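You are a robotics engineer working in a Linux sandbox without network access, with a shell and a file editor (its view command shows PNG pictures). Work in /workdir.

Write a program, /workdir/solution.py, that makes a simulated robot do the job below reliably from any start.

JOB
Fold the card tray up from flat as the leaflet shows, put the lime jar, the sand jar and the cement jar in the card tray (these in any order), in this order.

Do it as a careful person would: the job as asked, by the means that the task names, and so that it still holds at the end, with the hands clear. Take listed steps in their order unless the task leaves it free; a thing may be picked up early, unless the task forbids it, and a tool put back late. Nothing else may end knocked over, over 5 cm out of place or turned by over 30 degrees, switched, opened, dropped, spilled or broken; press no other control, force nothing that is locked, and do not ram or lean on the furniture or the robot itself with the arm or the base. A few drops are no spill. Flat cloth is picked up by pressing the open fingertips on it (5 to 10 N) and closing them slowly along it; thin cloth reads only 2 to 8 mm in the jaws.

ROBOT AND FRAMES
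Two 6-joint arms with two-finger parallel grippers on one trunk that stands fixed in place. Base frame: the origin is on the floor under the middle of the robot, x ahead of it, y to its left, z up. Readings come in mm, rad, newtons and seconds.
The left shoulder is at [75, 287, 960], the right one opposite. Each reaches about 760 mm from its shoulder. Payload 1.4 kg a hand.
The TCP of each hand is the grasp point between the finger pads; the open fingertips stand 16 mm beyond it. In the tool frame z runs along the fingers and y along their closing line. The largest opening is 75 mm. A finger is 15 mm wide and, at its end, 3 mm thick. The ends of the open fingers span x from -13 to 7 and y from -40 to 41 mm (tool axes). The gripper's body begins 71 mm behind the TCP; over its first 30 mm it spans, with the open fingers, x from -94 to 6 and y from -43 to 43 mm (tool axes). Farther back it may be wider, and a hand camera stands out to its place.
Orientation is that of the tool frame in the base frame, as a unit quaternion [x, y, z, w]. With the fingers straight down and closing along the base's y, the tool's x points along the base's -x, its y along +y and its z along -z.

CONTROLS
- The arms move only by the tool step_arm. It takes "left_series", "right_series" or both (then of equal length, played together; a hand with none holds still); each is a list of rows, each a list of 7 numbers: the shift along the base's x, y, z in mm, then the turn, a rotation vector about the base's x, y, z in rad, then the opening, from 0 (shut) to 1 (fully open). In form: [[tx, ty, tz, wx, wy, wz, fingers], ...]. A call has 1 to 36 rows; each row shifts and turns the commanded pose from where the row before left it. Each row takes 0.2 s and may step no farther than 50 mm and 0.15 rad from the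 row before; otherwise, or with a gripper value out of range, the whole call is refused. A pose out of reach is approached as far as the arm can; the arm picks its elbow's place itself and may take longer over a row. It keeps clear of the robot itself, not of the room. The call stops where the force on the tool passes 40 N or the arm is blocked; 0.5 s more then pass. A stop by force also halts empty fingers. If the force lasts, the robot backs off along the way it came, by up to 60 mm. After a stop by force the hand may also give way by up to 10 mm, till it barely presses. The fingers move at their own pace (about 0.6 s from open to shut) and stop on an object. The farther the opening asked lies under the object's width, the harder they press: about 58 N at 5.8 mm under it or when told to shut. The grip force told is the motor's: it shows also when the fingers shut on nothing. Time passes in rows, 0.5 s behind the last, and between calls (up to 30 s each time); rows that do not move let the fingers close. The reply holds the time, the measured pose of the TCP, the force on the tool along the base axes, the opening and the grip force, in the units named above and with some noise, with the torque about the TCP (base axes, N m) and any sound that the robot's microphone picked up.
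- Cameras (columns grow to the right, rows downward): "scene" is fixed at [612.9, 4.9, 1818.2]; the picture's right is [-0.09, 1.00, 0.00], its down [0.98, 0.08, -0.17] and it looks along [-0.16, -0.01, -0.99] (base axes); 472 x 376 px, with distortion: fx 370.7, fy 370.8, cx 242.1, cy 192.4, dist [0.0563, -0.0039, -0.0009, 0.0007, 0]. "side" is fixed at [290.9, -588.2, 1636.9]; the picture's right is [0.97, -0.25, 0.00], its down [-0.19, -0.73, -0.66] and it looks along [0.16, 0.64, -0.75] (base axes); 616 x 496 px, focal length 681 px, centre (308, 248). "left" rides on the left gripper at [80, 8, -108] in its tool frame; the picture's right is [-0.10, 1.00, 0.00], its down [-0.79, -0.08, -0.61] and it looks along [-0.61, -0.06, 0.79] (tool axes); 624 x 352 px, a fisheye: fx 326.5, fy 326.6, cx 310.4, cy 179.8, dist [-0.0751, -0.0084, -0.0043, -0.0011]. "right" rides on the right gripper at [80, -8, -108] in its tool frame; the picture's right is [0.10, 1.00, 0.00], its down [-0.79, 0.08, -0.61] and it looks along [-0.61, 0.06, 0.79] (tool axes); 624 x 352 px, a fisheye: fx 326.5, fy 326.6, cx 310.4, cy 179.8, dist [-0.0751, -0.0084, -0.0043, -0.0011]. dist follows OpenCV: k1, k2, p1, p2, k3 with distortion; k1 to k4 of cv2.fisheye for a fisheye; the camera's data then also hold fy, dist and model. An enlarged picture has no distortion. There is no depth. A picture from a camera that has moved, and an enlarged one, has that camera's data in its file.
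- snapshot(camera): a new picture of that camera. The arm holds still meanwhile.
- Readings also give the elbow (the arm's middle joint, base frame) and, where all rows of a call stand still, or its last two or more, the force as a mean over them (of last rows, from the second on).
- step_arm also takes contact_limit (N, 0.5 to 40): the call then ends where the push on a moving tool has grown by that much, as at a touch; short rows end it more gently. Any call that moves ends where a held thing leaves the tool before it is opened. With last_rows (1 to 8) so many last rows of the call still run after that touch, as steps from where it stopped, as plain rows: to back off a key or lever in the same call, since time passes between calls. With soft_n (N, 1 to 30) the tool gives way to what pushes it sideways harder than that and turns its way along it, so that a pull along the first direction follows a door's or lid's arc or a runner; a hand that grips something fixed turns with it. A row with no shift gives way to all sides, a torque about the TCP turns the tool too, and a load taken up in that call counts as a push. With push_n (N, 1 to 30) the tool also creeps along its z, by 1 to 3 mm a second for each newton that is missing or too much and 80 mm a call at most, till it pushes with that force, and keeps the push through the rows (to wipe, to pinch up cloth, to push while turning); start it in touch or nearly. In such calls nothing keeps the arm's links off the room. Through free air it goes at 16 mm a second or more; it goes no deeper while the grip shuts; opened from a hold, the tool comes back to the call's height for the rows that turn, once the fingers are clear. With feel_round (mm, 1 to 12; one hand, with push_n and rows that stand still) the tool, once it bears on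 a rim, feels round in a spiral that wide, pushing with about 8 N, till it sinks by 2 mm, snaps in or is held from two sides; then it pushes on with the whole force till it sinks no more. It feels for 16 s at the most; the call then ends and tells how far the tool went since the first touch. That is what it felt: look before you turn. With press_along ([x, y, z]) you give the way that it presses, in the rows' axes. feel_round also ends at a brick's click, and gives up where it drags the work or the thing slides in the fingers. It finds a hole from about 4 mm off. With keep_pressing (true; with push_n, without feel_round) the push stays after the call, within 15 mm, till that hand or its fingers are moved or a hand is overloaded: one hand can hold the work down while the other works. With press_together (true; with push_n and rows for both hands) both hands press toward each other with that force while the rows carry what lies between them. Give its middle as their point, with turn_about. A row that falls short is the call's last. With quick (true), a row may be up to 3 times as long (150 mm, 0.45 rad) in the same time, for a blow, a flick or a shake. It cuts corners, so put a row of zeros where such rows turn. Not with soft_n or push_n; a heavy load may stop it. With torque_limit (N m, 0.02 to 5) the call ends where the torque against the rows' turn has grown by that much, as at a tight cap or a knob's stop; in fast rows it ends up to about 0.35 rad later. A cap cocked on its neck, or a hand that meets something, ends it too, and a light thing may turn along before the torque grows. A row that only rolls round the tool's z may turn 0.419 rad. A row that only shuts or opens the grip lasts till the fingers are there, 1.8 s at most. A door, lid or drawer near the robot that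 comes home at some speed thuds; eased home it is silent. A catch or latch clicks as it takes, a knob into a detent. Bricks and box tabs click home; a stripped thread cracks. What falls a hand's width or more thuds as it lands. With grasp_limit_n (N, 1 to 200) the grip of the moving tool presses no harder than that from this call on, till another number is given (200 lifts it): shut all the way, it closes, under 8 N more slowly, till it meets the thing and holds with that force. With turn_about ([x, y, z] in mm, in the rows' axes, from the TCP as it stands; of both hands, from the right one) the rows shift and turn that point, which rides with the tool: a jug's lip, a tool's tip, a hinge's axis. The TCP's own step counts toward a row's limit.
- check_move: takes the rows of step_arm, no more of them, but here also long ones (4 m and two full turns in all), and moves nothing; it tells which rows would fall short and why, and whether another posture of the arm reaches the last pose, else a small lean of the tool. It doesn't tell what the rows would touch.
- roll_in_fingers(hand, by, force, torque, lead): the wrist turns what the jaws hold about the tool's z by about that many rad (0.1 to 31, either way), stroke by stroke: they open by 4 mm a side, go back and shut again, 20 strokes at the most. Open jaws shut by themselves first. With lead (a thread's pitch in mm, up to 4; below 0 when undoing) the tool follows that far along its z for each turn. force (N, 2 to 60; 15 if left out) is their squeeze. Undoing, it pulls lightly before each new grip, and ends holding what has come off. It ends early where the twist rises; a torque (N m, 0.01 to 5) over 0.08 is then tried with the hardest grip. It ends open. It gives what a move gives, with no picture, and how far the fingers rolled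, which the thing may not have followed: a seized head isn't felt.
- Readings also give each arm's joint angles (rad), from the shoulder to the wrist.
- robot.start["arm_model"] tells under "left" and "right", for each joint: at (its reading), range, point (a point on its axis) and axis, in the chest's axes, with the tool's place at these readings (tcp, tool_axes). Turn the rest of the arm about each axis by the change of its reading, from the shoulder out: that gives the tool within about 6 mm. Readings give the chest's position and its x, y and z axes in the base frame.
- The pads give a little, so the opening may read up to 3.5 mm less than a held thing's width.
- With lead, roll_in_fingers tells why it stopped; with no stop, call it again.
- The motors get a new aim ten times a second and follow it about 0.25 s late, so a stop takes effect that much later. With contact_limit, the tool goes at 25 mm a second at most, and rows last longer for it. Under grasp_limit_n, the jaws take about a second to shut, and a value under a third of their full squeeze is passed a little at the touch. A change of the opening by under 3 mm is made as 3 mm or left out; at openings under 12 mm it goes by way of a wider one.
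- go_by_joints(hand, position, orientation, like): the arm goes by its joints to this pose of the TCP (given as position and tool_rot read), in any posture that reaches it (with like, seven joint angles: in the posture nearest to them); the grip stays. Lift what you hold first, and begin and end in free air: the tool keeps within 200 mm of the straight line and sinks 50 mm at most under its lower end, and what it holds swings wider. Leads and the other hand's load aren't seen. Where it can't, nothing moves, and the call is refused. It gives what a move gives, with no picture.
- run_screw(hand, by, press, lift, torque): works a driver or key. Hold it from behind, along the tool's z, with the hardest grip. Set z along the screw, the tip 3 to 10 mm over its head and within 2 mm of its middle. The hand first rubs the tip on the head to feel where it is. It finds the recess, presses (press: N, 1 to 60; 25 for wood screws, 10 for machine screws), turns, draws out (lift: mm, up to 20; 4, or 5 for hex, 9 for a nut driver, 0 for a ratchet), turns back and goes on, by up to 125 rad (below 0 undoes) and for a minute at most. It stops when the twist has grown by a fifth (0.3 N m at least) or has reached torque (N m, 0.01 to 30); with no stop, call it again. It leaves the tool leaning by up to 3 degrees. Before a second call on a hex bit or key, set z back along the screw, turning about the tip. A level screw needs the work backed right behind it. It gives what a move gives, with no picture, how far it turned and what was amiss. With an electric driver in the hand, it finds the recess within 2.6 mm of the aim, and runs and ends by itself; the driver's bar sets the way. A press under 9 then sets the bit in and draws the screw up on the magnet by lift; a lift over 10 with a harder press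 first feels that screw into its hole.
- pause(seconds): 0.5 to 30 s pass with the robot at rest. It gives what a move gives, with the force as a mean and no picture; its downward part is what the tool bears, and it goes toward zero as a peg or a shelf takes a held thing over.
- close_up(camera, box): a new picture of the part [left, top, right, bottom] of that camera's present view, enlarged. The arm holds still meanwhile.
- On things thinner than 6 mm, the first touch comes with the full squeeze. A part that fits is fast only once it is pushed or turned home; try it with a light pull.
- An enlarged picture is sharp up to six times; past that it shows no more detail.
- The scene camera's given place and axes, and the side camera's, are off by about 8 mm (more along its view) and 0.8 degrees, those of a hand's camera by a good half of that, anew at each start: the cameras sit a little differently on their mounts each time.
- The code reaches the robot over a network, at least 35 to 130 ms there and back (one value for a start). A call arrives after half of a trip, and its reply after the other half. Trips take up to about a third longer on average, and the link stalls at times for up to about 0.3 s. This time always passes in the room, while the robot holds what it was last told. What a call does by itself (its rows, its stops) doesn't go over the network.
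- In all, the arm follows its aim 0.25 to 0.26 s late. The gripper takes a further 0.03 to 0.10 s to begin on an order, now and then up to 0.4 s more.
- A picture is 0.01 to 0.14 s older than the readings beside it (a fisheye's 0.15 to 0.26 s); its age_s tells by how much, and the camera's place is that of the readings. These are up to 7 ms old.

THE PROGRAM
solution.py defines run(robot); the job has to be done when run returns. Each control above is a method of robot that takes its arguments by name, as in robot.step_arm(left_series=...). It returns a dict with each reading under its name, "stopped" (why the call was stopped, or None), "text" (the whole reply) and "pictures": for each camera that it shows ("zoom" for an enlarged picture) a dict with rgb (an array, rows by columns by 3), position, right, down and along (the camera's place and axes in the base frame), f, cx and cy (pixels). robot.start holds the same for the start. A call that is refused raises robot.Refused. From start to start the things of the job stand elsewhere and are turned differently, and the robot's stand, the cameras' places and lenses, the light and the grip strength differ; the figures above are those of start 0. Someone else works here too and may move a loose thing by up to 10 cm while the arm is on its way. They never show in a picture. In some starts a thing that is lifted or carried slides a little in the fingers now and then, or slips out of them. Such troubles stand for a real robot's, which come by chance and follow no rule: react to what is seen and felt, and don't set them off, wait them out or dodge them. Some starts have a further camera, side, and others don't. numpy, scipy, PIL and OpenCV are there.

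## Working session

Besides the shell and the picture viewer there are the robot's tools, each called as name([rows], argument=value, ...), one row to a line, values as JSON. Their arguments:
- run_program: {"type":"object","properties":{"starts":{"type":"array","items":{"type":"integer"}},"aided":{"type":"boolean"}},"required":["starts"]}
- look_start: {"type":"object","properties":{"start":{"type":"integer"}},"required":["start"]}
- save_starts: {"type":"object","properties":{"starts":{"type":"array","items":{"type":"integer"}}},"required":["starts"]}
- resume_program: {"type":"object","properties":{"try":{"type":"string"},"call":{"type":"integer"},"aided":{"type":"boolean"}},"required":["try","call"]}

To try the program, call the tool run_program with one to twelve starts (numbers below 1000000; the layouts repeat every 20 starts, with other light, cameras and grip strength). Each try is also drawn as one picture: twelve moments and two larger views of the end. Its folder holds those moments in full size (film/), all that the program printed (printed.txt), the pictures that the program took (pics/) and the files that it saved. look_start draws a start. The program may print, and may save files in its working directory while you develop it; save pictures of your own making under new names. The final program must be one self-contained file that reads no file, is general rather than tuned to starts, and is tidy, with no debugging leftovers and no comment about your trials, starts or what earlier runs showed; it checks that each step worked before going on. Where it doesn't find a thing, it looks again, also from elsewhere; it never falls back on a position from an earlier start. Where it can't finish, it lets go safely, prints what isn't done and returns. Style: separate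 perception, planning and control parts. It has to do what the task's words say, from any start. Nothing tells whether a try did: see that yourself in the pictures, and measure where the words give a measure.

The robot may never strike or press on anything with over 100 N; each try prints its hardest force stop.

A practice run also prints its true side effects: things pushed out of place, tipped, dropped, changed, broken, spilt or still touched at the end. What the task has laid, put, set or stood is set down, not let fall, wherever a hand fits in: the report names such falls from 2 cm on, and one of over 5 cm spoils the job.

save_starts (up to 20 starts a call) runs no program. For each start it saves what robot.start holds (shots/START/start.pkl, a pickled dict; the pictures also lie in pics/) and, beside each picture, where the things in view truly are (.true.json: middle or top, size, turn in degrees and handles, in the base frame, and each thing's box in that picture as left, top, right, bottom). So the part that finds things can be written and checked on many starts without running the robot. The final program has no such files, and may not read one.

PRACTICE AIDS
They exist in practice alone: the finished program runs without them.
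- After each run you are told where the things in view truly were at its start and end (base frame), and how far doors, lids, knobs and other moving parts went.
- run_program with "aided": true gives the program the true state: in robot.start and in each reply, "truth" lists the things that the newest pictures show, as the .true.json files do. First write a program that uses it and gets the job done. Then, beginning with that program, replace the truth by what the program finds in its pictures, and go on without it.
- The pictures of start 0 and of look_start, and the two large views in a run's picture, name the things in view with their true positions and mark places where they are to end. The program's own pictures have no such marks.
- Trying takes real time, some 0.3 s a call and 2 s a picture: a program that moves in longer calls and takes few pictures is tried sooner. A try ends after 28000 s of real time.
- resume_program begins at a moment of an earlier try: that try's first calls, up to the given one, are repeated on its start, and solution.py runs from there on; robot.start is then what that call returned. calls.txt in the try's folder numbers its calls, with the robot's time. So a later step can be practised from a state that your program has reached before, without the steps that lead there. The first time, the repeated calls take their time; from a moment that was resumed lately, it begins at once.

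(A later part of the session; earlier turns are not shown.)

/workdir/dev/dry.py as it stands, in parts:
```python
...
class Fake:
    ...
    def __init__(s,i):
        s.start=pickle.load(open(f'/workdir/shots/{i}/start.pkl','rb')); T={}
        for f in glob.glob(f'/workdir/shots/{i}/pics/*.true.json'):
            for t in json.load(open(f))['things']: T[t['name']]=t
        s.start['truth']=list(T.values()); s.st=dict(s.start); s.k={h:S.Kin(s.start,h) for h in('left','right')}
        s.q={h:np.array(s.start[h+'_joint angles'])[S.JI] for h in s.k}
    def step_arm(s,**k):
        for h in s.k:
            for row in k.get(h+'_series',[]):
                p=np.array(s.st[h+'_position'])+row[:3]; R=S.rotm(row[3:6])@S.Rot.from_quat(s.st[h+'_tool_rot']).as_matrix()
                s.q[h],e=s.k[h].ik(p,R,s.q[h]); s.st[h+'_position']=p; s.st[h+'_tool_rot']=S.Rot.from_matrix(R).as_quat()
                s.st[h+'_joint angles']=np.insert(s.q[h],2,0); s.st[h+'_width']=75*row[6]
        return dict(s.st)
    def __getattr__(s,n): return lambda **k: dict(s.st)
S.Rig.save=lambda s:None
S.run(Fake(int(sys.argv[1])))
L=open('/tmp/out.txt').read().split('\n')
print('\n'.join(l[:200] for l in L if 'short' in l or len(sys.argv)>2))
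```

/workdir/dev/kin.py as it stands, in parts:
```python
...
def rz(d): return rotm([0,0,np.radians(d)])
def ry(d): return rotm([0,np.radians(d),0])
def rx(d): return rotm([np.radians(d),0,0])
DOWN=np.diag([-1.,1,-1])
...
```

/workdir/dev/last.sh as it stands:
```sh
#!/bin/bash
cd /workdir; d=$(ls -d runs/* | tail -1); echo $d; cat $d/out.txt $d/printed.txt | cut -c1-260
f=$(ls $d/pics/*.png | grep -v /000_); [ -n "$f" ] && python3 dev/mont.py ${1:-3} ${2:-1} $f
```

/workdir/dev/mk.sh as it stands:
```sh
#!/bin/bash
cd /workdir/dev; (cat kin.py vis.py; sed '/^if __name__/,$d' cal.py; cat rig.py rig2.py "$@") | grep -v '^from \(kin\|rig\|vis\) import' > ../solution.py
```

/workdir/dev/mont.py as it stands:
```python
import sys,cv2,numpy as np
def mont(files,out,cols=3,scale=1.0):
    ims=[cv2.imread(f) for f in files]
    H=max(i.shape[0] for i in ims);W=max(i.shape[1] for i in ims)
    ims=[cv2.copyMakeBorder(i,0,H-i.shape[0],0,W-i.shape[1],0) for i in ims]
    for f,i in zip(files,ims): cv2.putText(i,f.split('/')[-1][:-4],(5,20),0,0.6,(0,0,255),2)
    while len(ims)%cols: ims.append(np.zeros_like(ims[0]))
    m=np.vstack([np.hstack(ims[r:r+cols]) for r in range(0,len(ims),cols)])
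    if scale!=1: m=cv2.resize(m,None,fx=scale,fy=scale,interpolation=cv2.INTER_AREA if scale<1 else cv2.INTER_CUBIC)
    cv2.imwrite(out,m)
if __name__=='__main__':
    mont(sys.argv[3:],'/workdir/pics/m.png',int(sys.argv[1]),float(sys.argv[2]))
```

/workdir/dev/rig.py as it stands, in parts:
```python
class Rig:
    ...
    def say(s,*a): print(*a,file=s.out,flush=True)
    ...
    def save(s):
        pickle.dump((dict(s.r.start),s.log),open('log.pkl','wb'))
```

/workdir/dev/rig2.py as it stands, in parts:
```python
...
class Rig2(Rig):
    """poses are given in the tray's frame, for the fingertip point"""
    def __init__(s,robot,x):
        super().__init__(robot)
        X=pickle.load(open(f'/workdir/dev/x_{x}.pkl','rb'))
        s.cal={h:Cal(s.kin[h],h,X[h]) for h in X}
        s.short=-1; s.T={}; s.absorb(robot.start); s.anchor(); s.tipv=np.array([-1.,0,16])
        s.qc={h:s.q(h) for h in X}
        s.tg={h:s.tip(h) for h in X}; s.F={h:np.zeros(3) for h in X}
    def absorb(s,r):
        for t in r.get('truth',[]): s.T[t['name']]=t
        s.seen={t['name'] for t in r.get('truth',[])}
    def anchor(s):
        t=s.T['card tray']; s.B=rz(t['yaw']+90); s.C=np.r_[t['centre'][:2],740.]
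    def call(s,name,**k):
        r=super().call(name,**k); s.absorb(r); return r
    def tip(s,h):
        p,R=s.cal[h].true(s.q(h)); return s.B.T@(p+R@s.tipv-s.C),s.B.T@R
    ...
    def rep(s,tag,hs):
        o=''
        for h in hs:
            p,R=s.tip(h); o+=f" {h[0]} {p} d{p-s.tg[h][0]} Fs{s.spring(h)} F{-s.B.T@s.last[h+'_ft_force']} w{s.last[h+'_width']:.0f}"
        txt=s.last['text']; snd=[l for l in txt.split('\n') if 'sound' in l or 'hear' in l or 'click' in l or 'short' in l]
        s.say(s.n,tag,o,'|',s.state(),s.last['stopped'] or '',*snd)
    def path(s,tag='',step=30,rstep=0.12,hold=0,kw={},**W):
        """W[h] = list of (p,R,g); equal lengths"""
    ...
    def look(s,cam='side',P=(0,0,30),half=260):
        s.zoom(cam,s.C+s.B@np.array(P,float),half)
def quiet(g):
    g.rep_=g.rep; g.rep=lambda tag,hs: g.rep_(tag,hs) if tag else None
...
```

```bash
cd /workdir; bash dev/last.sh 2 1
```

```text
runs/012_start8
2 above  l [54.4 40.8 15.9] d[-0.6  0.8  0.9] Fs[-0.  -0.3 -0.5] F[ 1.8  0.2 -0.9] w75 | tray [0, 0, 1] yaw 0 tilt 0  
3 touch  l [56.1 42.2  3.6] d[1.1 2.2 0.6] Fs[-0.1 -0.6 -4.1] F[ 2.2 -0.4 -5.1] w75 | tray [0, 0, 1] yaw 0 tilt 0  
4 press  l [54.8 44.5 -0.4] d[-0.2  4.5 -3.4] Fs[ -0.5  -0.6 -21. ] F[  4.2  -1.2 -21. ] w74 | tray [0, 0, 1] yaw 0 tilt 0  
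6 close  l [58.5 44.5 -0.8] d[ 3.5  4.5 -3.8] Fs[ -0.6  -0.4 -20.3] F[ -1.1   0.2 -19.8] w65 | tray [1, 0, 1] yaw 0 tilt 0  
t: 10.3
left_position: [456.8, 219.1, 755.8]
left_tool_rot: [-0.69, 0.724, -0.009, 0.0]
left_ft_force: [1.1, -0.2, 19.8]
left_mean force: [1.61, 0.0, 20.44]
left_ft_torque: [0.05, 0.71, -0.14]
left_width: 65.2
left_finger_force: 12.5
left_joint angles: [0.087, 0.75, 0.0, 1.735, 0.642, 1.56, 1.611]
left_elbow: [259.1, 281.9, 1153.0]
right_position: [266.4, -268.7, 1004.5]
right_tool_rot: [0.011, 1.0, -0.014, -0.003]
right_ft_force: [1.4, 0.8, 0.8]
right_mean force: [0.94, 0.37, 0.58]
right_ft_torque: [-0.01, -0.02, 0.02]
right_width: 0.0
right_finger_force: 36.3
right_joint angles: [0.14, -0.065, 0.0, 1.792, 1.422, 1.597, 0.159]
right_elbow: [62.9, -299.8, 1222.8]
left joints allow a turn about the tool's z of: [3.84, -0.349]
chest position: [-0.1, -0.3, 959.9]
chest axes: [[1.0, 0.0, 0.0003], [0.0, 1.0, 0.0001], [-0.0003, -0.0001, 1.0]]
8 phi3  l [56.6 43.5 -1.3] d[ 1.6  3.5 -4.3] Fs[ -1.    0.1 -18.5] F[ -3.3  -0.8 -20.3] w65 | tray [1, 0, 1] yaw 0 tilt 0 B=7 
9 phi10  l [53.1 43.9 -2. ] d[-1.9  3.9 -5. ] Fs[ -2.1   0.9 -15.1] F[ -3.9  -1.  -20.4] w65 | tray [1, 0, 1] yaw 0 tilt 0 B=15 
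10 phi20  l [45.8 45.1 -5.1] d[-9.2  5.1 -8.1] Fs[-6.3  3.1 -5.5] F[ -0.6   0.4 -17.2] w44 | tray [-1, 0, 2] yaw 0 tilt 0 B=6 
11 phi30  l [ 34.3  45.3 -12.8] d[-20.7   5.3 -15.8] Fs[-16.4   7.8  13.1] F[ -4.7   1.1 -12.7] w17 | tray [1, 1, 1] yaw 0 tilt 0 B=6 
13 open  l [69.8 42.1  8.3] d[0. 0. 0.] Fs[0. 0. 0.] F[-0.1  0.2 -3.2] w75 | tray [0, 1, 1] yaw 0 tilt 0 B=6 stopped in row 4 (left hand): the arm was blocked (hand on something outside); the commanded pose is now the measured one
14 back  l [63.4 44.8 -2.6] d[ 8.4  4.8 -5.6] Fs[ -1.3  -0.  -17.8] F[ -1.2  -0.3 -24.3] w74 | tray [0, 1, 2] yaw 0 tilt 0 B=6 
```

View /workdir/pics/m.png

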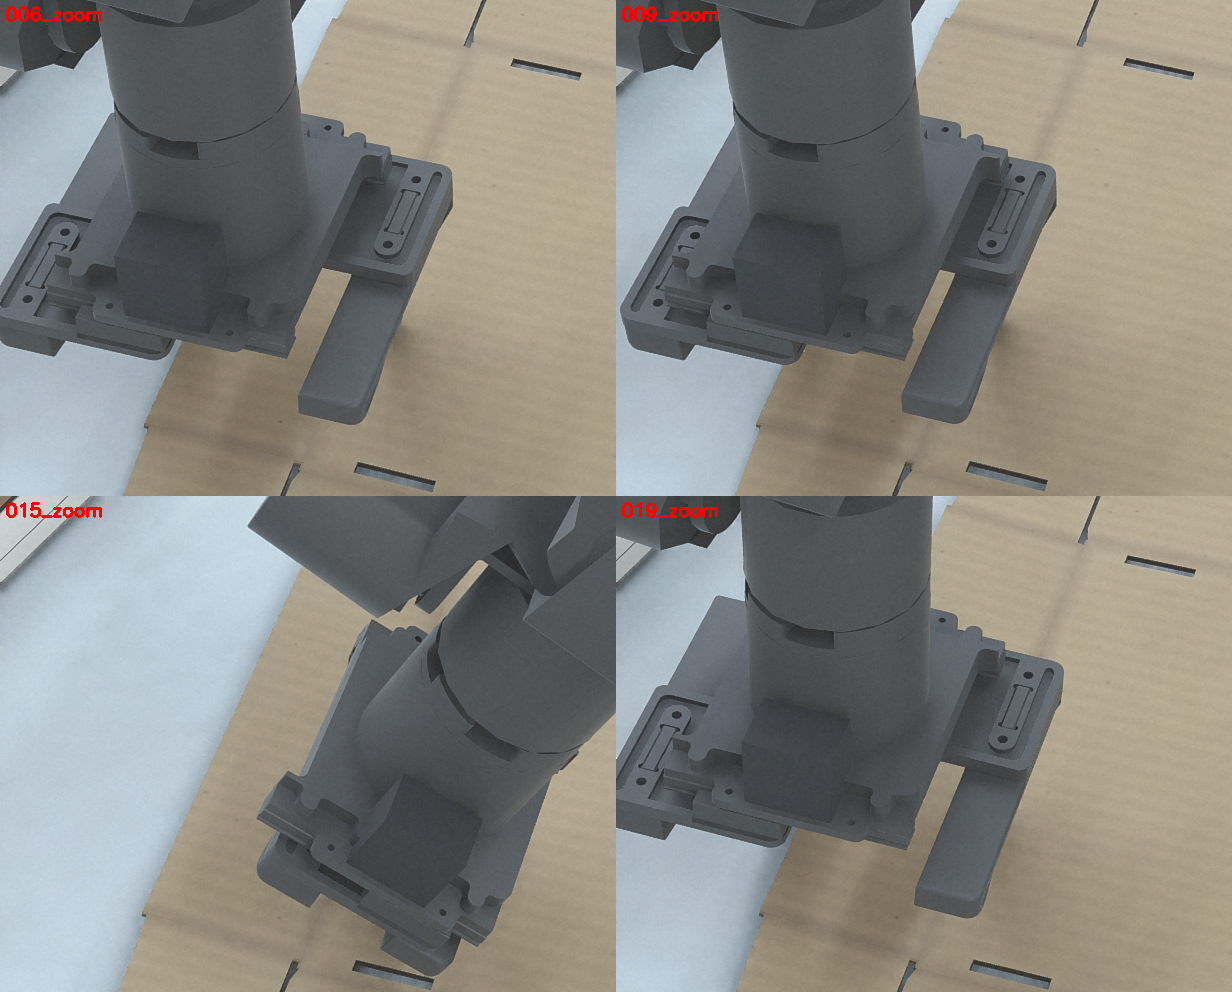

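```bash
cd /workdir/dev; cat > e9.py <<'E'
def run(robot):
    g=Rig2(robot,'start8'); quiet(g)
    R0=rz(90)@DOWN; v=40
    g.path('',left=([40,100,130],R0,1),right=([-100,-450,250],DOWN,0))
    g.tipv=np.array([0.,0,16]); g.tg['left']=g.tip('left')
    def P(phi,w,F,z=3,u=55,cmd=None):
        R=ry(-phi)@R0
        return (np.array([u,v,z])-R@[0,w/2+1.5,0],R,w/75 if cmd is None else cmd,[0,0,-F])
    W=lambda: g.last['left_width']
    g.path('',left=P(-3,75,0,15),hold=2)
    g.path('',left=P(-3,75,3),hold=2)
    g.path('press',left=P(-3,75,15),hold=2)
    for top in (8,22,35):
        g.path('close',left=P(-3,66,15,cmd=0),hold=3,kw=dict(grasp_limit_n=9))
        if W()<40: break
        g.path(f'phi{top}',left=P(top,W(),15,cmd=0),rstep=0.06)
        g.path('open',left=P(top,75,15),hold=3)
        g.path('back',left=P(-3,75,15),hold=1)
    g.look(P=(80,40,20),half=150)
    for w in (55,45,35,25,15,8):
        g.path(f'w{w}',left=P(0,w,15,u=57),hold=2)
    g.look(P=(80,40,20),half=150)
    g.path('open',left=P(0,75,15,u=57),hold=3)
    g.call('pause',seconds=10); g.rep('wait',['left'])
    for top in (15,30):
        g.path('',left=P(0,3,5,u=62,z=4,cmd=0),hold=3)
        R=ry(-top)@R0
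        g.path(f'over{top}',left=(np.array([66.5,v,1.5])+R@[0,0,-6],R,0,[0,0,-3]),hold=2)
        g.path('',left=([66.5,v,7],R0,0,[0,0,0]))
        g.path('open',left=([66.5,v,7],R0,.8,[0,0,0]),hold=3)
    g.look(P=(80,40,20),half=150)
    g.save()
E
bash mk.sh e9.py; python3 dry.py 8
```

```text
(no output)
```

run_program(starts=[8], aided=true)

```text
start 8: the program ran to its end; ended at 65 s after 35 calls; force stops 0; side effects: none; picture: runs/013_start8/film.png
truly, at the start (base frame, mm): card tray middle [365.0, 180.0, 741.0], turned -90.0 degrees; lime jar middle [323.0, -140.0, 777.0], turned -90.0 degrees; card tray inside top [369.0, 180.0, 743.0], turned -90.0 degrees; sand jar middle [405.0, -140.0, 777.0], turned -90.0 degrees; cement jar middle [487.0, -140.0, 777.0], turned -90.0 degrees; jar tray middle [405.0, -140.0, 745.0], turned -90.0 degrees; card tray front wall middle [269.0, 180.0, 741.0], turned to 0.0 degrees (shut 90.0, open 0.0); card tray right inner wall middle [365.0, -22.0, 741.0], turned to 0.0 degrees (shut 90.0, open 0.0); card tray right front ear middle [271.0, 45.0, 741.0], turned to 0.0 degrees (shut 90.0, open 0.0); card tray right wall top middle [365.0, 10.0, 741.0], turned to 0.0 degrees (shut 90.0, open 0.0); card tray right outer wall middle [365.0, 42.0, 741.0], turned to 0.0 degrees (shut 90.0, open 0.0); card tray back wall middle [461.0, 180.0, 741.0], turned to 0.0 degrees (shut 90.0, open 0.0); card tray left front ear middle [271.0, 315.0, 741.0], turned to 0.0 degrees (shut 90.0, open 0.0); card tray left outer wall middle [365.0, 318.0, 741.0], turned to 0.0 degrees (shut 90.0, open 0.0); card tray right back ear middle [459.0, 45.0, 741.0], turned to 0.0 degrees (shut 90.0, open 0.0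); card tray left wall top middle [365.0, 350.0, 741.0], turned to 0.0 degrees (shut 90.0, open 0.0)
truly, at the end (base frame, mm): card tray middle [333.0, 171.0, 741.0], turned -89.0 degrees; lime jar middle [323.0, -140.0, 777.0], turned -90.0 degrees; card tray inside top [337.0, 171.0, 743.0], turned -89.0 degrees; sand jar middle [405.0, -140.0, 777.0], turned -90.0 degrees; cement jar middle [487.0, -140.0, 777.0], turned -90.0 degrees; card tray back wall middle [426.0, 172.0, 752.0], turned to 21.3 degrees (shut 90.0, open 0.0); card tray left back ear middle [423.0, 307.0, 752.0], turned to 0.1 degrees (shut 90.0, open 0.0); card tray left outer wall middle [331.0, 309.0, 742.0], turned to 0.1 degrees (shut 90.0, open 0.0); card tray left wall top middle [330.0, 341.0, 742.0], turned to -0.1 degrees (shut 90.0, open 0.0); card tray right back ear middle [427.0, 38.0, 752.0], turned to 0.1 degrees (shut 90.0, open 0.0); card tray left inner wall middle [330.0, 373.0, 742.0], turned to -0.0 degrees (shut 90.0, open 0.0); card tray front wall middle [237.0, 170.0, 742.0], turned to 0.1 degrees (shut 90.0, open 0.0); card tray right outer wall middle [334.0, 34.0, 742.0], turned to 0.0 degrees (shut 90.0, open 0.0); card tray left front ear middle [237.0, 305.0, 742.0], turned to 0.2 degrees (shut 90.0, open 0.0); card tray right wall top middle [335.0, 1.0, 742.0], turned to -0.0 degrees (shut 90.0, open 0.0); card tray right front ear middle [240.0, 35.0, 742.0], turned to 0.1 degrees (shut 90.0, open 0.0)
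truly, parts that move: card tray front wall turns from 90 (shut) to 0 (open) degrees: 0 at the start, 0 to 0.1 on the way, 0.1 at the end; card tray right inner wall turns from 90 (shut) to 0 (open) degrees: 0 at the start, 0 to 0 on the way, 0 at the end; card tray right front ear turns from 90 (shut) to 0 (open) degrees: 0 at the start, 0 to 0.1 on the way, 0.1 at the end; card tray right wall top turns from 90 (shut) to 0 (open) degrees: 0 at the start, 0 to 0 on the way, -0 at the end; card tray right outer wall turns from 90 (shut) to 0 (open) degrees: 0 at the start, 0 to 0.6 on the way, 0 at the end; card tray back wall turns from 90 (shut) to 0 (open) degrees: 0 at the start, 0 to 48 on the way, 21.3 at the end; card tray left front ear turns from 90 (shut) to 0 (open) degrees: 0 at the start, 0 to 0.2 on the way, 0.2 at the end; card tray left outer wall turns from 90 (shut) to 0 (open) degrees: 0 at the start, 0 to 1.3 on the way, 0.1 at the end
```

```bash
cd /workdir; bash dev/last.sh 3 0.7
```

```text
runs/013_start8
4 press  l [90.3 43.1 -0.8] d[-3.6  3.1 -1.8] Fs[ -0.3  -0.3 -15.8] F[  1.4  -0.8 -16.7] w75 | tray [0, 0, 1] yaw 0 tilt 0  
5 close  l [91.2 42.6 -1.9] d[ 1.7  2.6 -3.1] Fs[ -0.9   0.  -14.2] F[ -0.9   0.  -16.1] w64 | tray [1, 0, 1] yaw 0 tilt 0  
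6 phi8  l [81.6 43.6  2.2] d[-6.7  3.6 -5.5] Fs[ -1.7   0.5 -11.8] F[ -0.7  -0.1 -14.1] w42 | tray [0, 1, 1] yaw 0 tilt 0  
7 open  l [95.3 44.2  5.7] d[ 1.7  4.2 -2.8] Fs[ -2.9   0.8 -10.2] F[ -1.4  -0.1 -16.9] w74 | tray [-2, 1, 1] yaw 0 tilt 0  
8 back  l [97.  45.5 -1.6] d[ 3.1  5.5 -2.6] Fs[ -1.2  -0.5 -14.4] F[ -1.   -0.6 -14.9] w75 | tray [-2, 1, 1] yaw 0 tilt 0  
9 close  l [93.1 44.  -0.8] d[ 3.6  4.  -2. ] Fs[ -1.1  -0.2 -14.2] F[ -5.4  -0.8 -15.2] w60 | tray [0, 1, 1] yaw 0 tilt 0  
10 phi22  l [77.  44.6  6.2] d[-7.3  4.6 -8.6] Fs[-9.7  3.8  1.5] F[ -4.2   1.1 -10.1] w33 | tray [-1, 1, 2] yaw 0 tilt 0 B=6 
11 open  l [93.7 46.  13.4] d[ 2.5  6.  -4.2] Fs[-13.1   4.3   4.4] F[ -2.8   1.  -12.5] w74 | tray [-1, 1, 2] yaw 0 tilt 0 B=6 
12 back  l [100.1  46.   -1.1] d[ 6.2  6.  -2. ] Fs[ -1.4  -0.5 -14.1] F[ -1.4  -1.1 -15.5] w75 | tray [-2, 1, 2] yaw 0 tilt 0 B=6 
13 close  l [92.4 45.  -1.9] d[ 2.9  5.  -3.1] Fs[ -1.1  -0.4 -14.3] F[ -4.3   0.3 -16.1] w57 | tray [-2, 1, 2] yaw 0 tilt 0 B=6 
14 phi35  l [86.8 43.1 24.2] d[0. 0. 0.] Fs[0. 0. 0.] F[ 0.5  0.1 -1.6] w52 | tray [-8, 0, 1] yaw 1 tilt 0 B=16 stopped in row 12 (left hand): the arm was blocked; the commanded pose is now the measured one
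15 open  l [80.8 43.5 15.1] d[ -6.1   3.5 -10.2] Fs[-32.1  11.   24.6] F[  0.1  -1.5 -22.7] w74 | tray [-8, 0, 2] yaw 1 tilt 0 B=16 
16 back  l [93.9 45.2 -2.3] d[-0.   5.2 -3.3] Fs[ -0.7  -0.5 -14.7] F[  3.6  -1.5 -20.9] w75 | tray [-8, 0, 1] yaw 1 tilt 0 B=16 
18 w55  l [85.3 45.3 -2.4] d[-0.7  5.3 -5.4] Fs[ -0.8  -0.1 -13.4] F[ -1.   -0.4 -20.5] w55 | tray [-7, 0, 5] yaw 0 tilt 3 B=13 ro=1 lo=1 
19 w45  l [84.1 44.6 -2.4] d[ 3.1  4.6 -5.4] Fs[ -1.1   0.  -12.7] F[ -4.9  -2.2 -20.1] w54 | tray [-7, 0, 5] yaw 1 tilt 3 B=13 ro=1 lo=1 
20 w35  l [83.7 44.7 -1.6] d[ 7.7  4.7 -4.6] Fs[ -1.7   0.3 -11.7] F[ -3.6  -1.3 -19.6] w54 | tray [-7, 0, 3] yaw 1 tilt 1 B=13 ro=1 lo=1 
21 w25  l [83.1 44.7 -0.9] d[12.1  4.7 -3.9] Fs[ -2.1   0.5 -11. ] F[ -4.8  -0.7 -19.8] w54 | tray [-7, 0, 2] yaw 1 tilt 1 B=13 ro=1 lo=1 
22 w15  l [83.2 44.7 -0.5] d[17.2  4.7 -3.5] Fs[-2.7  0.8 -9.8] F[ -4.7  -1.4 -19.5] w54 | tray [-7, 0, 2] yaw 1 tilt 0 B=14 ro=1 lo=1 
23 w8  l [82.6 44.4  0.1] d[20.1  4.4 -2.9] Fs[-3.2  1.  -9. ] F[ -5.7  -1.5 -19.2] w54 | tray [-7, 0, 2] yaw 1 tilt 0 B=15 ro=1 lo=1 
25 open  l [96.1 44.8 -1.3] d[ 0.1  4.8 -4.3] Fs[ -1.   -0.2 -13.5] F[ -2.8  -0.7 -20.3] w75 | tray [-7, 0, 5] yaw 1 tilt 3 B=14 ro=1 lo=1 
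26 wait  l [95.6 44.8 -1.3] d[-0.4  4.8 -4.3] Fs[ -1.   -0.2 -13.5] F[ -2.2  -1.4 -20.4] w75 | tray [-7, 0, 4] yaw 1 tilt 2 B=14 ro=1 lo=1 
28 over15  l [77.4 41.6 12. ] d[12.5  1.6  4.7] Fs[-1.1 -0.1 -2.8] F[-2.8 -1.5 -9.3] w49 | tray [-18, -2, 1] yaw 1 tilt 0 B=29 
30 open  l [61.4 39.6  3.7] d[-5.1 -0.4 -3.3] Fs[0.3 0.3 1.4] F[ 1.9  0.3 -2.3] w60 | tray [-32, -5, 1] yaw 0 tilt 0 B=17 
32 over30  l [63.7 36.2 15. ] d[ 0.2 -3.8  8.3] Fs[  7.5  -2.5 -13.3] F[  5.6  -4.4 -21.7] w52 | tray [-27, -8, 1] yaw 0 tilt 0 B=48 
34 open  l [62.  38.3  4.2] d[-4.5 -1.7 -2.8] Fs[0.3 0.7 1.3] F[ 1.1  0.4 -2.3] w60 | tray [-32, -9, 1] yaw 1 tilt 0 B=21 
```

```bash
cd /workdir/dev; tail -3 ../runs/013_start8/calls.txt | cut -c1-200; cat > e10.py <<'E'
def run(robot):
    g=Rig2(robot,'start8'); quiet(g)
    RR=rx(45)@DOWN; RL=rx(-15)@DOWN
    p,R=g.tip('left')
    g.path('',left=(p+[0,0,80],R,0))
    g.path('',left=([140,40,90],RL,0),right=([-30,-200,160],RR,0))
    g.path('',right=([0,-20,12],RR,0))
    g.path('',right=([0,-20,5],RR,0,[0,0,-2]),hold=2)
    g.path('hold',right=([0,-20,5],RR,0,[0,0,-12]),hold=2)
    g.tipv=np.array([6.,0,16]); g.tg['left']=g.tip('left'); v=0
    def arc(t,F=1):
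        a=np.radians(t); c,s=np.cos(a),np.sin(a)
        if t<=90: p=[66.5+58*c+1.5*s,v,max(3,58*s-14)]
        else: p=[66.5+44*c+1.5*s,v,1.5+44*s-1.5*c]
        return (p,RL,0,np.array([-3*s if t>50 else -3,0,2*c])*F)
    g.path('',left=([135,v,20],RL,0)); g.path('low',left=([130,v,4],RL,0),hold=1)
    lo=15
    for top in (60,90,120,140):
        g.path(f'fold{top}',left=[arc(t) for t in np.linspace(lo,top,8)],hold=2,step=15)
        g.path(f'rel',left=[arc(t,0) for t in np.linspace(top,lo,6)],hold=2,step=20)
        g.call('pause',seconds=5); g.rep('wait',[])
    g.look(P=(60,0,20),half=200)
    g.save()
E
bash mk.sh e10.py; python3 dry.py 8
```

```text
33 63.6 s step_arm
34 65.1 s step_arm
35 65.2 s close_up
   IK short left 6 [29.2 14.  76.9 88.  90.1 29.1] [-58.6 -31.6 275.9]
   IK short left 60 [26.  19.4 60.5 88.  89.1 25.7] [-40.6 -25.1 307.5]
```

```bash
cd /workdir/dev; python3 - <<'E'
s=open('rig2.py').read()
s=s.replace("""        super().__init__(robot)
        X=""","""        st0=pickle.load(open(f'/workdir/shots/{x[5:]}/start.pkl','rb'))
        if robot.start['t']>0: robot.start={**st0,**robot.start,'pictures':st0['pictures']}
        super().__init__(robot); s.cmds={}
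        import glob
        for f in sorted(glob.glob('/workdir/runs/*/cmd.pkl')) if robot.start['t']>0 else []:
            c=pickle.load(open(f,'rb')).get(s.key())
            if c: s.cmd=c; s.say('resumed',f)
        X=""")
s=s.replace("""    def absorb(s,r):""","""    def key(s): return (round(s.last['t'],1),*s.last['left_position'],*s.last['right_position'])
    def save(s):
        super().save(); pickle.dump(s.cmds,open('cmd.pkl','wb'))
    def absorb(s,r):""")
s=s.replace("""r=super().call(name,**k); s.absorb(r); return r""","""r=super().call(name,**k); s.absorb(r); s.cmds[s.key()]=dict(s.cmd); return r""")
s=s.replace("s.absorb(robot.start); s.anchor()","s.absorb(robot.start); s.anchor()")
open('rig2.py','w').write(s)
E
bash mk.sh e10.py; python3 dry.py 8
```

```text
   IK short left 6 [29.2 14.  76.9 88.  90.1 29.1] [-58.6 -31.6 275.9]
   IK short left 60 [26.  19.4 60.5 88.  89.1 25.7] [-40.6 -25.1 307.5]
```

resume_program(try="013_start8", call=35, aided=true)

```text
start 8: the program ran to its end; ended at 122 s after 20 calls; force stops 0; side effects: keep box is still touched; picture: runs/014_start8/film.png
truly, at the start (base frame, mm): card tray middle [365.0, 180.0, 741.0], turned -90.0 degrees; lime jar middle [323.0, -140.0, 777.0], turned -90.0 degrees; card tray inside top [369.0, 180.0, 743.0], turned -90.0 degrees; sand jar middle [405.0, -140.0, 777.0], turned -90.0 degrees; cement jar middle [487.0, -140.0, 777.0], turned -90.0 degrees; jar tray middle [405.0, -140.0, 745.0], turned -90.0 degrees; card tray front wall middle [269.0, 180.0, 741.0], turned to 0.0 degrees (shut 90.0, open 0.0); card tray right inner wall middle [365.0, -22.0, 741.0], turned to 0.0 degrees (shut 90.0, open 0.0); card tray right front ear middle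 [271.0, 45.0, 741.0], turned to 0.0 degrees (shut 90.0, open 0.0); card tray right wall top middle [365.0, 10.0, 741.0], turned to 0.0 degrees (shut 90.0, open 0.0); card tray right outer wall middle [365.0, 42.0, 741.0], turned to 0.0 degrees (shut 90.0, open 0.0); card tray back wall middle [461.0, 180.0, 741.0], turned to 0.0 degrees (shut 90.0, open 0.0); card tray left front ear middle [271.0, 315.0, 741.0], turned to 0.0 degrees (shut 90.0, open 0.0); card tray left outer wall middle [365.0, 318.0, 741.0], turned to 0.0 degrees (shut 90.0, open 0.0); card tray right back ear middle [459.0, 45.0, 741.0], turned to 0.0 degrees (shut 90.0, open 0.0); card tray left wall top middle [365.0, 350.0, 741.0], turned to 0.0 degrees (shut 90.0, open 0.0)
truly, at the end (base frame, mm): card tray middle [299.0, 171.0, 741.0], turned -79.0 degrees; lime jar middle [323.0, -140.0, 777.0], turned -90.0 degrees; card tray inside top [303.0, 172.0, 743.0], turned -79.0 degrees; sand jar middle [405.0, -140.0, 777.0], turned -90.0 degrees; cement jar middle [487.0, -140.0, 777.0], turned -90.0 degrees; card tray back wall middle [391.0, 188.0, 753.0], turned to 22.5 degrees (shut 90.0, open 0.0); card tray right outer wall middle [324.0, 36.0, 742.0], turned to 0.1 degrees (shut 90.0, open 0.0); card tray front wall middle [205.0, 153.0, 742.0], turned to 0.4 degrees (shut 90.0, open 0.0); card tray right back ear middle [415.0, 55.0, 751.0], turned to -1.4 degrees (shut 90.0, open 0.0); card tray right wall top middle [330.0, 4.0, 742.0], turned to -0.0 degrees (shut 90.0, open 0.0); card tray right front ear middle [231.0, 21.0, 742.0], turned to 0.3 degrees (shut 90.0, open 0.0); card tray left back ear middle [365.0, 320.0, 752.0], turned to 0.0 degrees (shut 90.0, open 0.0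); card tray right inner wall middle [336.0, -28.0, 742.0], turned to -0.0 degrees (shut 90.0, open 0.0); card tray left outer wall middle [274.0, 306.0, 742.0], turned to 0.2 degrees (shut 90.0, open 0.0); card tray left front ear middle [182.0, 286.0, 742.0], turned to 0.2 degrees (shut 90.0, open 0.0); card tray left wall top middle [268.0, 338.0, 742.0], turned to -0.1 degrees (shut 90.0, open 0.0)
truly, parts that move: card tray front wall turns from 90 (shut) to 0 (open) degrees: 0 at the start, 0 to 0.4 on the way, 0.4 at the end; card tray right inner wall turns from 90 (shut) to 0 (open) degrees: 0 at the start, 0 to 0 on the way, -0 at the end; card tray right front ear turns from 90 (shut) to 0 (open) degrees: 0 at the start, 0 to 0.3 on the way, 0.3 at the end; card tray right wall top turns from 90 (shut) to 0 (open) degrees: 0 at the start, 0 to 0 on the way, -0 at the end; card tray right outer wall turns from 90 (shut) to 0 (open) degrees: 0 at the start, 0 to 0.6 on the way, 0.1 at the end; card tray back wall turns from 90 (shut) to 0 (open) degrees: 0 at the start, 0 to 48 on the way, 22.5 at the end; card tray left front ear turns from 90 (shut) to 0 (open) degrees: 0 at the start, 0 to 0.3 on the way, 0.2 at the end; card tray left outer wall turns from 90 (shut) to 0 (open) degrees: 0 at the start, 0 to 1.3 on the way, 0.2 at the end
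```

```bash
cd /workdir; bash dev/last.sh 3 0.7
```

```text
runs/014_start8
5 hold  r [ -3.4 -26.9   1.1] d[-3.4 -6.9 -3.9] Fs[ -0.7  -3.  -10.1] F[ -0.4   1.3 -15. ] w0 | tray [-13, -1, 1] yaw 2 tilt 0 B=21 
7 low  l [126.2   4.4   0.8] d[-3.8  4.4 -3.2] Fs[-0.8 -0.5  1.5] F[-2.1 -0.5 -2.7] w0 | tray [-13, -1, 1] yaw 2 tilt 0 B=21 
8 fold60  l [93.9  3.6 21.9] d[ -2.9   3.6 -14.3] Fs[-4.3  1.4  8.7] F[-6.2  0.1  3.8] w0 | tray [-15, -1, 1] yaw 3 tilt 0 B=44 rbe=-2 
9 rel  l [115.1   3.3   0.9] d[-7.9  3.3 -2.1] Fs[-0.5 -0.5  1.4] F[ 2.7  0.2 -2. ] w0 | tray [-15, -1, 1] yaw 3 tilt 0 B=21 rbe=-1 
10 wait  | tray [-15, -1, 1] yaw 3 tilt 0 B=21 rbe=-1 
11 fold90  l [80.9  8.7 28.9] d[ 12.9   8.7 -15.1] Fs[-7.3  0.9 10.5] F[-8.8 -0.7  4.5] w0 | tray [-26, 0, 1] yaw 7 tilt 0 B=45 rbe=-2 
12 rel  l [113.4   3.5   0.5] d[-9.5  3.5 -2.5] Fs[-0.3 -0.4  1.4] F[ 3.1 -0.7 -2. ] w0 | tray [-26, 0, 1] yaw 7 tilt 0 B=21 rbe=-1 
13 wait  | tray [-26, 0, 1] yaw 7 tilt 0 B=21 rbe=-1 
14 fold120  l [73.7  5.8 28.2] d[ 27.9   5.8 -12.2] Fs[-9.   1.7 11. ] F[-10.5  -0.7   2.3] w0 | tray [-33, 1, 1] yaw 10 tilt 0 B=46 rbe=-2 
15 rel  l [112.7   3.7   0.5] d[-10.2   3.7  -2.5] Fs[-0.3 -0.4  1.5] F[ 4.5 -0.2 -3.2] w0 | tray [-33, 1, 1] yaw 10 tilt 0 B=22 rbe=-1 
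16 wait  | tray [-33, 1, 1] yaw 10 tilt 0 B=22 rbe=-1 
17 fold140  l [74.7  0.2 30.4] d[41.   0.2 -0.5] Fs[-9.4  1.8  6.7] F[-9.4 -1.5 -2.2] w0 | tray [-34, 1, 1] yaw 11 tilt 0 B=45 rbe=-1 
18 rel  l [113.2   3.4   0.9] d[-9.7  3.4 -2.1] Fs[-0.3 -0.4  1.4] F[ 3.1 -0.9 -2.7] w0 | tray [-34, 1, 1] yaw 11 tilt 0 B=22 rbe=-1 
19 wait  | tray [-34, 1, 1] yaw 11 tilt 0 B=22 rbe=-1 
```

```bash
cd /workdir/dev; sed -i 's/RR=rx(45)@DOWN; RL/RR=rx(33)@rz(-90)@DOWN; RL/; s/\[0,-20,/[-5,-35,/g; s/v=0$/v=-5/' e10.py; sed -i "s/g.path('',left=(p+\[0,0,80\],R,0))/g.path('',left=(np.r_[p[:2],90],R,0))/; s/g.path('hold',\(.*\)$/g.path('hold',\1; g.anchor(); g.tg['right']=g.tip('right')/" e10.py; bash mk.sh e10.py; python3 dry.py 8
```

```text
   IK short right 21 [ 28.5  10.5 121.6  31.1  62.4 118. ] [ -30. -200.  160.]
   IK short right 32 [ 31.4  14.8 121.1  25.7  63.3 118. ] [ -26.9 -179.4  141.5]
   IK short right 88 [ 46.4  51.3  98.9   4.7  68.8 118. ] [ -5. -35.   5.]
   IK short right 88 [ 46.4  51.3  98.9   4.7  68.8 118. ] [ -5. -35.   5.]
```

```bash
cd /workdir/dev; sed -i 's/RR=rx(33)@rz(-90)@DOWN/RR=rx(38)@rz(125)@DOWN/' e10.py; bash mk.sh e10.py; python3 dry.py 8
```

```text
(no output)
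```

resume_program(try="013_start8", call=35, aided=true)

```text
start 8: the program ran to its end; ended at 123 s after 20 calls; force stops 0; side effects: keep box is still touched; picture: runs/015_start8/film.png
truly, at the start (base frame, mm): card tray middle [365.0, 180.0, 741.0], turned -90.0 degrees; lime jar middle [323.0, -140.0, 777.0], turned -90.0 degrees; card tray inside top [369.0, 180.0, 743.0], turned -90.0 degrees; sand jar middle [405.0, -140.0, 777.0], turned -90.0 degrees; cement jar middle [487.0, -140.0, 777.0], turned -90.0 degrees; jar tray middle [405.0, -140.0, 745.0], turned -90.0 degrees; card tray front wall middle [269.0, 180.0, 741.0], turned to 0.0 degrees (shut 90.0, open 0.0); card tray right inner wall middle [365.0, -22.0, 741.0], turned to 0.0 degrees (shut 90.0, open 0.0); card tray right front ear middle [271.0, 45.0, 741.0], turned to 0.0 degrees (shut 90.0, open 0.0); card tray right wall top middle [365.0, 10.0, 741.0], turned to 0.0 degrees (shut 90.0, open 0.0); card tray right outer wall middle [365.0, 42.0, 741.0], turned to 0.0 degrees (shut 90.0, open 0.0); card tray back wall middle [461.0, 180.0, 741.0], turned to 0.0 degrees (shut 90.0, open 0.0); card tray left front ear middle [271.0, 315.0, 741.0], turned to 0.0 degrees (shut 90.0, open 0.0); card tray left outer wall middle [365.0, 318.0, 741.0], turned to 0.0 degrees (shut 90.0, open 0.0); card tray right back ear middle [459.0, 45.0, 741.0], turned to 0.0 degrees (shut 90.0, open 0.0); card tray left wall top middle [365.0, 350.0, 741.0], turned to 0.0 degrees (shut 90.0, open 0.0)
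truly, at the end (base frame, mm): card tray middle [317.0, 171.0, 741.0], turned -87.0 degrees; lime jar middle [323.0, -140.0, 777.0], turned -90.0 degrees; card tray inside top [321.0, 171.0, 743.0], turned -87.0 degrees; sand jar middle [405.0, -140.0, 777.0], turned -90.0 degrees; cement jar middle [487.0, -140.0, 777.0], turned -90.0 degrees; card tray back wall middle [402.0, 175.0, 765.0], turned to 52.6 degrees (shut 90.0, open 0.0); card tray right outer wall middle [325.0, 33.0, 742.0], turned to 0.0 degrees (shut 90.0, open 0.0); card tray right back ear middle [408.0, 41.0, 764.0], turned to 0.1 degrees (shut 90.0, open 0.0); card tray front wall middle [222.0, 165.0, 742.0], turned to 0.1 degrees (shut 90.0, open 0.0); card tray right wall top middle [327.0, 1.0, 742.0], turned to -0.0 degrees (shut 90.0, open 0.0); card tray right front ear middle [231.0, 31.0, 742.0], turned to 0.1 degrees (shut 90.0, open 0.0); card tray left back ear middle [393.0, 310.0, 764.0], turned to 0.1 degrees (shut 90.0, open 0.0); card tray right inner wall middle [329.0, -31.0, 742.0], turned to -0.0 degrees (shut 90.0, open 0.0); card tray left outer wall middle [310.0, 308.0, 742.0], turned to 0.1 degrees (shut 90.0, open 0.0); card tray left wall top middle [308.0, 340.0, 742.0], turned to -0.1 degrees (shut 90.0, open 0.0); card tray left front ear middle [216.0, 300.0, 742.0], turned to 0.2 degrees (shut 90.0, open 0.0)
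truly, parts that move: card tray front wall turns from 90 (shut) to 0 (open) degrees: 0 at the start, 0 to 0.1 on the way, 0.1 at the end; card tray right inner wall turns from 90 (shut) to 0 (open) degrees: 0 at the start, 0 to 0 on the way, -0 at the end; card tray right front ear turns from 90 (shut) to 0 (open) degrees: 0 at the start, 0 to 0.1 on the way, 0.1 at the end; card tray right wall top turns from 90 (shut) to 0 (open) degrees: 0 at the start, 0 to 0 on the way, -0 at the end; card tray right outer wall turns from 90 (shut) to 0 (open) degrees: 0 at the start, 0 to 0 on the way, 0 at the end; card tray back wall turns from 90 (shut) to 0 (open) degrees: 0 at the start, 0 to 97.9 on the way, 52.6 at the end; card tray left front ear turns from 90 (shut) to 0 (open) degrees: 0 at the start, 0 to 0.2 on the way, 0.2 at the end; card tray left outer wall turns from 90 (shut) to 0 (open) degrees: 0 at the start, 0 to 0.1 on the way, 0.1 at the end
```

```bash
cd /workdir; bash dev/last.sh 3 1
```

```text
runs/015_start8
5 hold  r [ -8.7 -42.7   4.4] d[-3.7 -7.7 -0.6] Fs[-1.1 -2.2 -9.2] F[  1.2   2.1 -15.5] w0 | tray [-14, -1, 1] yaw 2 tilt 0 B=21 
7 low  l [125.6  -0.9   0.7] d[-4.4  4.1 -3.3] Fs[-0.7 -0.5  1.7] F[-1.2 -0.3 -3.8] w0 | tray [0, 0, 1] yaw 2 tilt 0 B=21 
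8 fold60  l [102.4  -1.9  27.4] d[ 5.6  3.1 -8.8] Fs[-5.3  1.1  7.3] F[-6.4  0.2  1.6] w0 | tray [0, 0, 1] yaw 2 tilt 0 B=52 
9 rel  l [123.2  -1.    1.1] d[ 0.3  4.  -1.9] Fs[-1.5 -0.5  1.8] F[ 2.8 -0.2 -1.7] w0 | tray [0, 0, 1] yaw 2 tilt 0 B=21 
10 wait  | tray [0, 0, 1] yaw 2 tilt 0 B=21 
11 fold90  l [74.5 -3.1 39.2] d[ 6.5  1.9 -4.8] Fs[-5.2  0.8  4.5] F[-5.2  0.8 -1.9] w0 | tray [0, 0, 1] yaw 2 tilt 0 B=83 
12 rel  l [115.9  -2.2   1. ] d[-7.   2.8 -2. ] Fs[-0.6 -0.2  1.6] F[ 3.3 -0.4 -2.1] w0 | tray [0, 0, 1] yaw 2 tilt 0 B=41 
13 wait  | tray [0, 0, 1] yaw 2 tilt 0 B=41 
14 fold120  l [61.7 -1.8 30.4] d[ 15.9   3.2 -10. ] Fs[-6.8  1.7  8.6] F[-6.9  0.1  1.1] w0 | tray [-1, 0, 1] yaw 3 tilt 0 B=96 
15 rel  l [114.6  -2.4   1. ] d[-8.3  2.6 -2. ] Fs[-0.5 -0.2  1.5] F[ 4.  -0.8 -1.8] w0 | tray [-1, 0, 1] yaw 3 tilt 0 B=49 
16 wait  | tray [-1, 0, 1] yaw 3 tilt 0 B=49 
17 fold140  l [59.8 -2.3 29.1] d[26.   2.7 -1.9] Fs[-6.5  0.4  3.5] F[-7.6 -1.4 -4.6] w0 | tray [-2, 1, 1] yaw 3 tilt 0 B=98 
18 rel  l [113.   -2.1   0.5] d[-9.9  2.9 -2.5] Fs[-0.1 -0.3  1.4] F[ 6.6 -1.7 -3.6] w0 | tray [-2, 1, 1] yaw 3 tilt 0 B=53 
19 wait  | tray [-2, 1, 1] yaw 3 tilt 0 B=53 
```

```bash
cd /workdir/dev; tail -2 ../runs/015_start8/calls.txt; cat > e11.py <<'E'
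def run(robot):
    g=Rig2(robot,'start8'); quiet(g)
    R0=rz(90)@DOWN; v=20
    p,R=g.tip('right'); pl,Rl=g.tip('left')
    g.path('',right=([-5,-35,10],R,0),left=([135,0,10],Rl,0))
    g.path('',right=([-30,-200,160],R,0),left=([135,0,90],Rl,0))
    g.path('',right=([-60,-400,200],rx(10)@rz(40)@DOWN,0),left=([90,v,90],R0,1))
    g.anchor()
    g.tipv=np.array([0.,0,16]); g.tg['left']=g.tip('left')
    g.path('down',left=([88,v,8],R0,1),hold=1)
    g.path('',left=([80,v,8],R0,.7),kw=dict(grasp_limit_n=20))
    g.path('close',left=([66.5,v,8],R0,0),hold=4,step=4)
    for top,wait in ((25,0),(25,30),(45,0),(58,0),(58,30)):
        def P(t,w=0,F=2):
            R=ry(-t)@R0; return (np.array([66.5,v,1.5])+R@[0,0,-7],R,w,[0,0,-F])
        g.path(f'over{top}',left=[P(t) for t in np.linspace(0,top,6)],hold=2)
        if wait: g.call('pause',seconds=wait); g.rep('waited',['left'])
        g.path('',left=[P(t) for t in np.linspace(top,0,6)])
        g.path('open',left=P(0,1,0),hold=4)
        g.anchor(); g.tg['left']=g.tip('left')
        g.path('',left=P(0,0,0),hold=5)
    g.path('open',left=P(0,1,0),hold=4)
    g.call('pause',seconds=30); g.rep('waited',['left'])
    g.save()
E
bash mk.sh e11.py; python3 dry.py 8
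```

```text
54 123.3 s pause
55 123.4 s close_up
   IK short right 7 [51.5 89.8  2.  88.  89.7 51.5] [ -9.6 -58.3  28.1]
   IK short right 12 [51.6 88.2  2.  88.  89.7 51.5] [ -8.1 -55.6  28.8]
   IK short right 365 [ 40.9 118.    2.   88.   89.5  37. ] [ -32.3 -215.4  163.1]
   IK short left 32 [ 15.8  52.  161.9 -88.  102.3  96.6] [60.6 20.   5.2]
   IK short left 32 [ 15.8  52.  161.9 -88.  102.3  96.6] [60.6 20.   5.2]
   IK short left 32 [ 15.8  52.  161.9 -88.  102.3  96.6] [60.6 20.   5.2]
   IK short left 32 [ 15.8  52.  161.9 -88.  102.3  96.6] [60.6 20.   5.2]
```

```bash
cd /workdir/dev; python3 - <<'E'
s=open('dry.py').read()
s=s.replace("s.start['truth']=list(T.values()); s.st=dict(s.start)","""s.start['truth']=list(T.values())
        for a in sys.argv[2:]:
            if '_start' in a:
                run,_,n=a.partition(':'); st,log=pickle.load(open(f'/workdir/runs/{run}/log.pkl','rb'))
                t=float(open(f'/workdir/runs/{run}/calls.txt').read().strip().split('\\n')[int(n)-1 if n else -1].split()[1])
                for e in log:
                    if e[2].get('t',0)>t+.06: break
                    for x in e[2].get('truth',[]): T[x['name']]=x
                    s.start.update({k:v for k,v in e[2].items() if k not in('pictures','truth')})
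                s.start['truth']=list(T.values())
        s.st=dict(s.start)""")
s=s.replace("len(sys.argv)>2","'v' in sys.argv")
open('dry.py','w').write(s)
E
head -3 ../runs/015_start8/calls.txt; sed -i 's/((25,0),(25,30),(45,0),(58,0),(58,30))/((20,0),(20,30),(42,0),(42,30))/' e11.py; bash mk.sh e11.py; python3 dry.py 8 015_start8
```

```text
1 3.2 s step_arm
2 5.2 s step_arm
3 6.6 s step_arm
```

resume_program(try="015_start8", call=54, aided=true)

```text
start 8: the program ran to its end; ended at 265 s after 26 calls; force stops 0; side effects: keep box is still touched; picture: runs/016_start8/film.png
truly, at the start (base frame, mm): card tray middle [365.0, 180.0, 741.0], turned -90.0 degrees; lime jar middle [323.0, -140.0, 777.0], turned -90.0 degrees; card tray inside top [369.0, 180.0, 743.0], turned -90.0 degrees; sand jar middle [405.0, -140.0, 777.0], turned -90.0 degrees; cement jar middle [487.0, -140.0, 777.0], turned -90.0 degrees; jar tray middle [405.0, -140.0, 745.0], turned -90.0 degrees; card tray front wall middle [269.0, 180.0, 741.0], turned to 0.0 degrees (shut 90.0, open 0.0); card tray right inner wall middle [365.0, -22.0, 741.0], turned to 0.0 degrees (shut 90.0, open 0.0); card tray right front ear middle [271.0, 45.0, 741.0], turned to 0.0 degrees (shut 90.0, open 0.0); card tray right wall top middle [365.0, 10.0, 741.0], turned to 0.0 degrees (shut 90.0, open 0.0); card tray right outer wall middle [365.0, 42.0, 741.0], turned to 0.0 degrees (shut 90.0, open 0.0); card tray back wall middle [461.0, 180.0, 741.0], turned to 0.0 degrees (shut 90.0, open 0.0); card tray left front ear middle [271.0, 315.0, 741.0], turned to 0.0 degrees (shut 90.0, open 0.0); card tray left outer wall middle [365.0, 318.0, 741.0], turned to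 0.0 degrees (shut 90.0, open 0.0); card tray right back ear middle [459.0, 45.0, 741.0], turned to 0.0 degrees (shut 90.0, open 0.0); card tray left wall top middle [365.0, 350.0, 741.0], turned to 0.0 degrees (shut 90.0, open 0.0)
truly, at the end (base frame, mm): card tray middle [284.0, 129.0, 741.0], turned -88.0 degrees; lime jar middle [323.0, -149.0, 777.0], turned -87.0 degrees; card tray inside top [288.0, 129.0, 743.0], turned -88.0 degrees; sand jar middle [405.0, -146.0, 777.0], turned -88.0 degrees; cement jar middle [487.0, -143.0, 777.0], turned -87.0 degrees; card tray back wall middle [357.0, 131.0, 770.0], turned to 76.3 degrees (shut 90.0, open 0.0); card tray left back ear middle [353.0, 265.0, 768.0], turned to 0.0 degrees (shut 90.0, open 0.0); card tray left outer wall middle [280.0, 266.0, 742.0], turned to 0.1 degrees (shut 90.0, open 0.0); card tray right back ear middle [361.0, -4.0, 768.0], turned to 0.1 degrees (shut 90.0, open 0.0); card tray front wall middle [188.0, 126.0, 742.0], turned to 0.2 degrees (shut 90.0, open 0.0); card tray left wall top middle [279.0, 298.0, 742.0], turned to -0.1 degrees (shut 90.0, open 0.0); card tray right outer wall middle [288.0, -9.0, 742.0], turned to 0.0 degrees (shut 90.0, open 0.0); card tray left inner wall middle [278.0, 330.0, 742.0], turned to -0.1 degrees (shut 90.0, open 0.0); card tray left front ear middle [186.0, 261.0, 742.0], turned to 0.3 degrees (shut 90.0, open 0.0); card tray right wall top middle [289.0, -41.0, 742.0], turned to 0.0 degrees (shut 90.0, open 0.0); card tray right front ear middle [194.0, -9.0, 742.0], turned to 0.2 degrees (shut 90.0, open 0.0)
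truly, parts that move: card tray front wall turns from 90 (shut) to 0 (open) degrees: 0 at the start, 0 to 0.2 on the way, 0.2 at the end; card tray right inner wall turns from 90 (shut) to 0 (open) degrees: 0 at the start, 0 to 0 on the way, -0 at the end; card tray right front ear turns from 90 (shut) to 0 (open) degrees: 0 at the start, 0 to 0.3 on the way, 0.2 at the end; card tray right wall top turns from 90 (shut) to 0 (open) degrees: 0 at the start, 0 to 0 on the way, 0 at the end; card tray right outer wall turns from 90 (shut) to 0 (open) degrees: 0 at the start, 0 to 0.3 on the way, 0 at the end; card tray back wall turns from 90 (shut) to 0 (open) degrees: 0 at the start, 0 to 128.8 on the way, 76.3 at the end; card tray left front ear turns from 90 (shut) to 0 (open) degrees: 0 at the start, 0 to 0.3 on the way, 0.3 at the end; card tray left outer wall turns from 90 (shut) to 0 (open) degrees: 0 at the start, 0 to 0.2 on the way, 0.1 at the end
```

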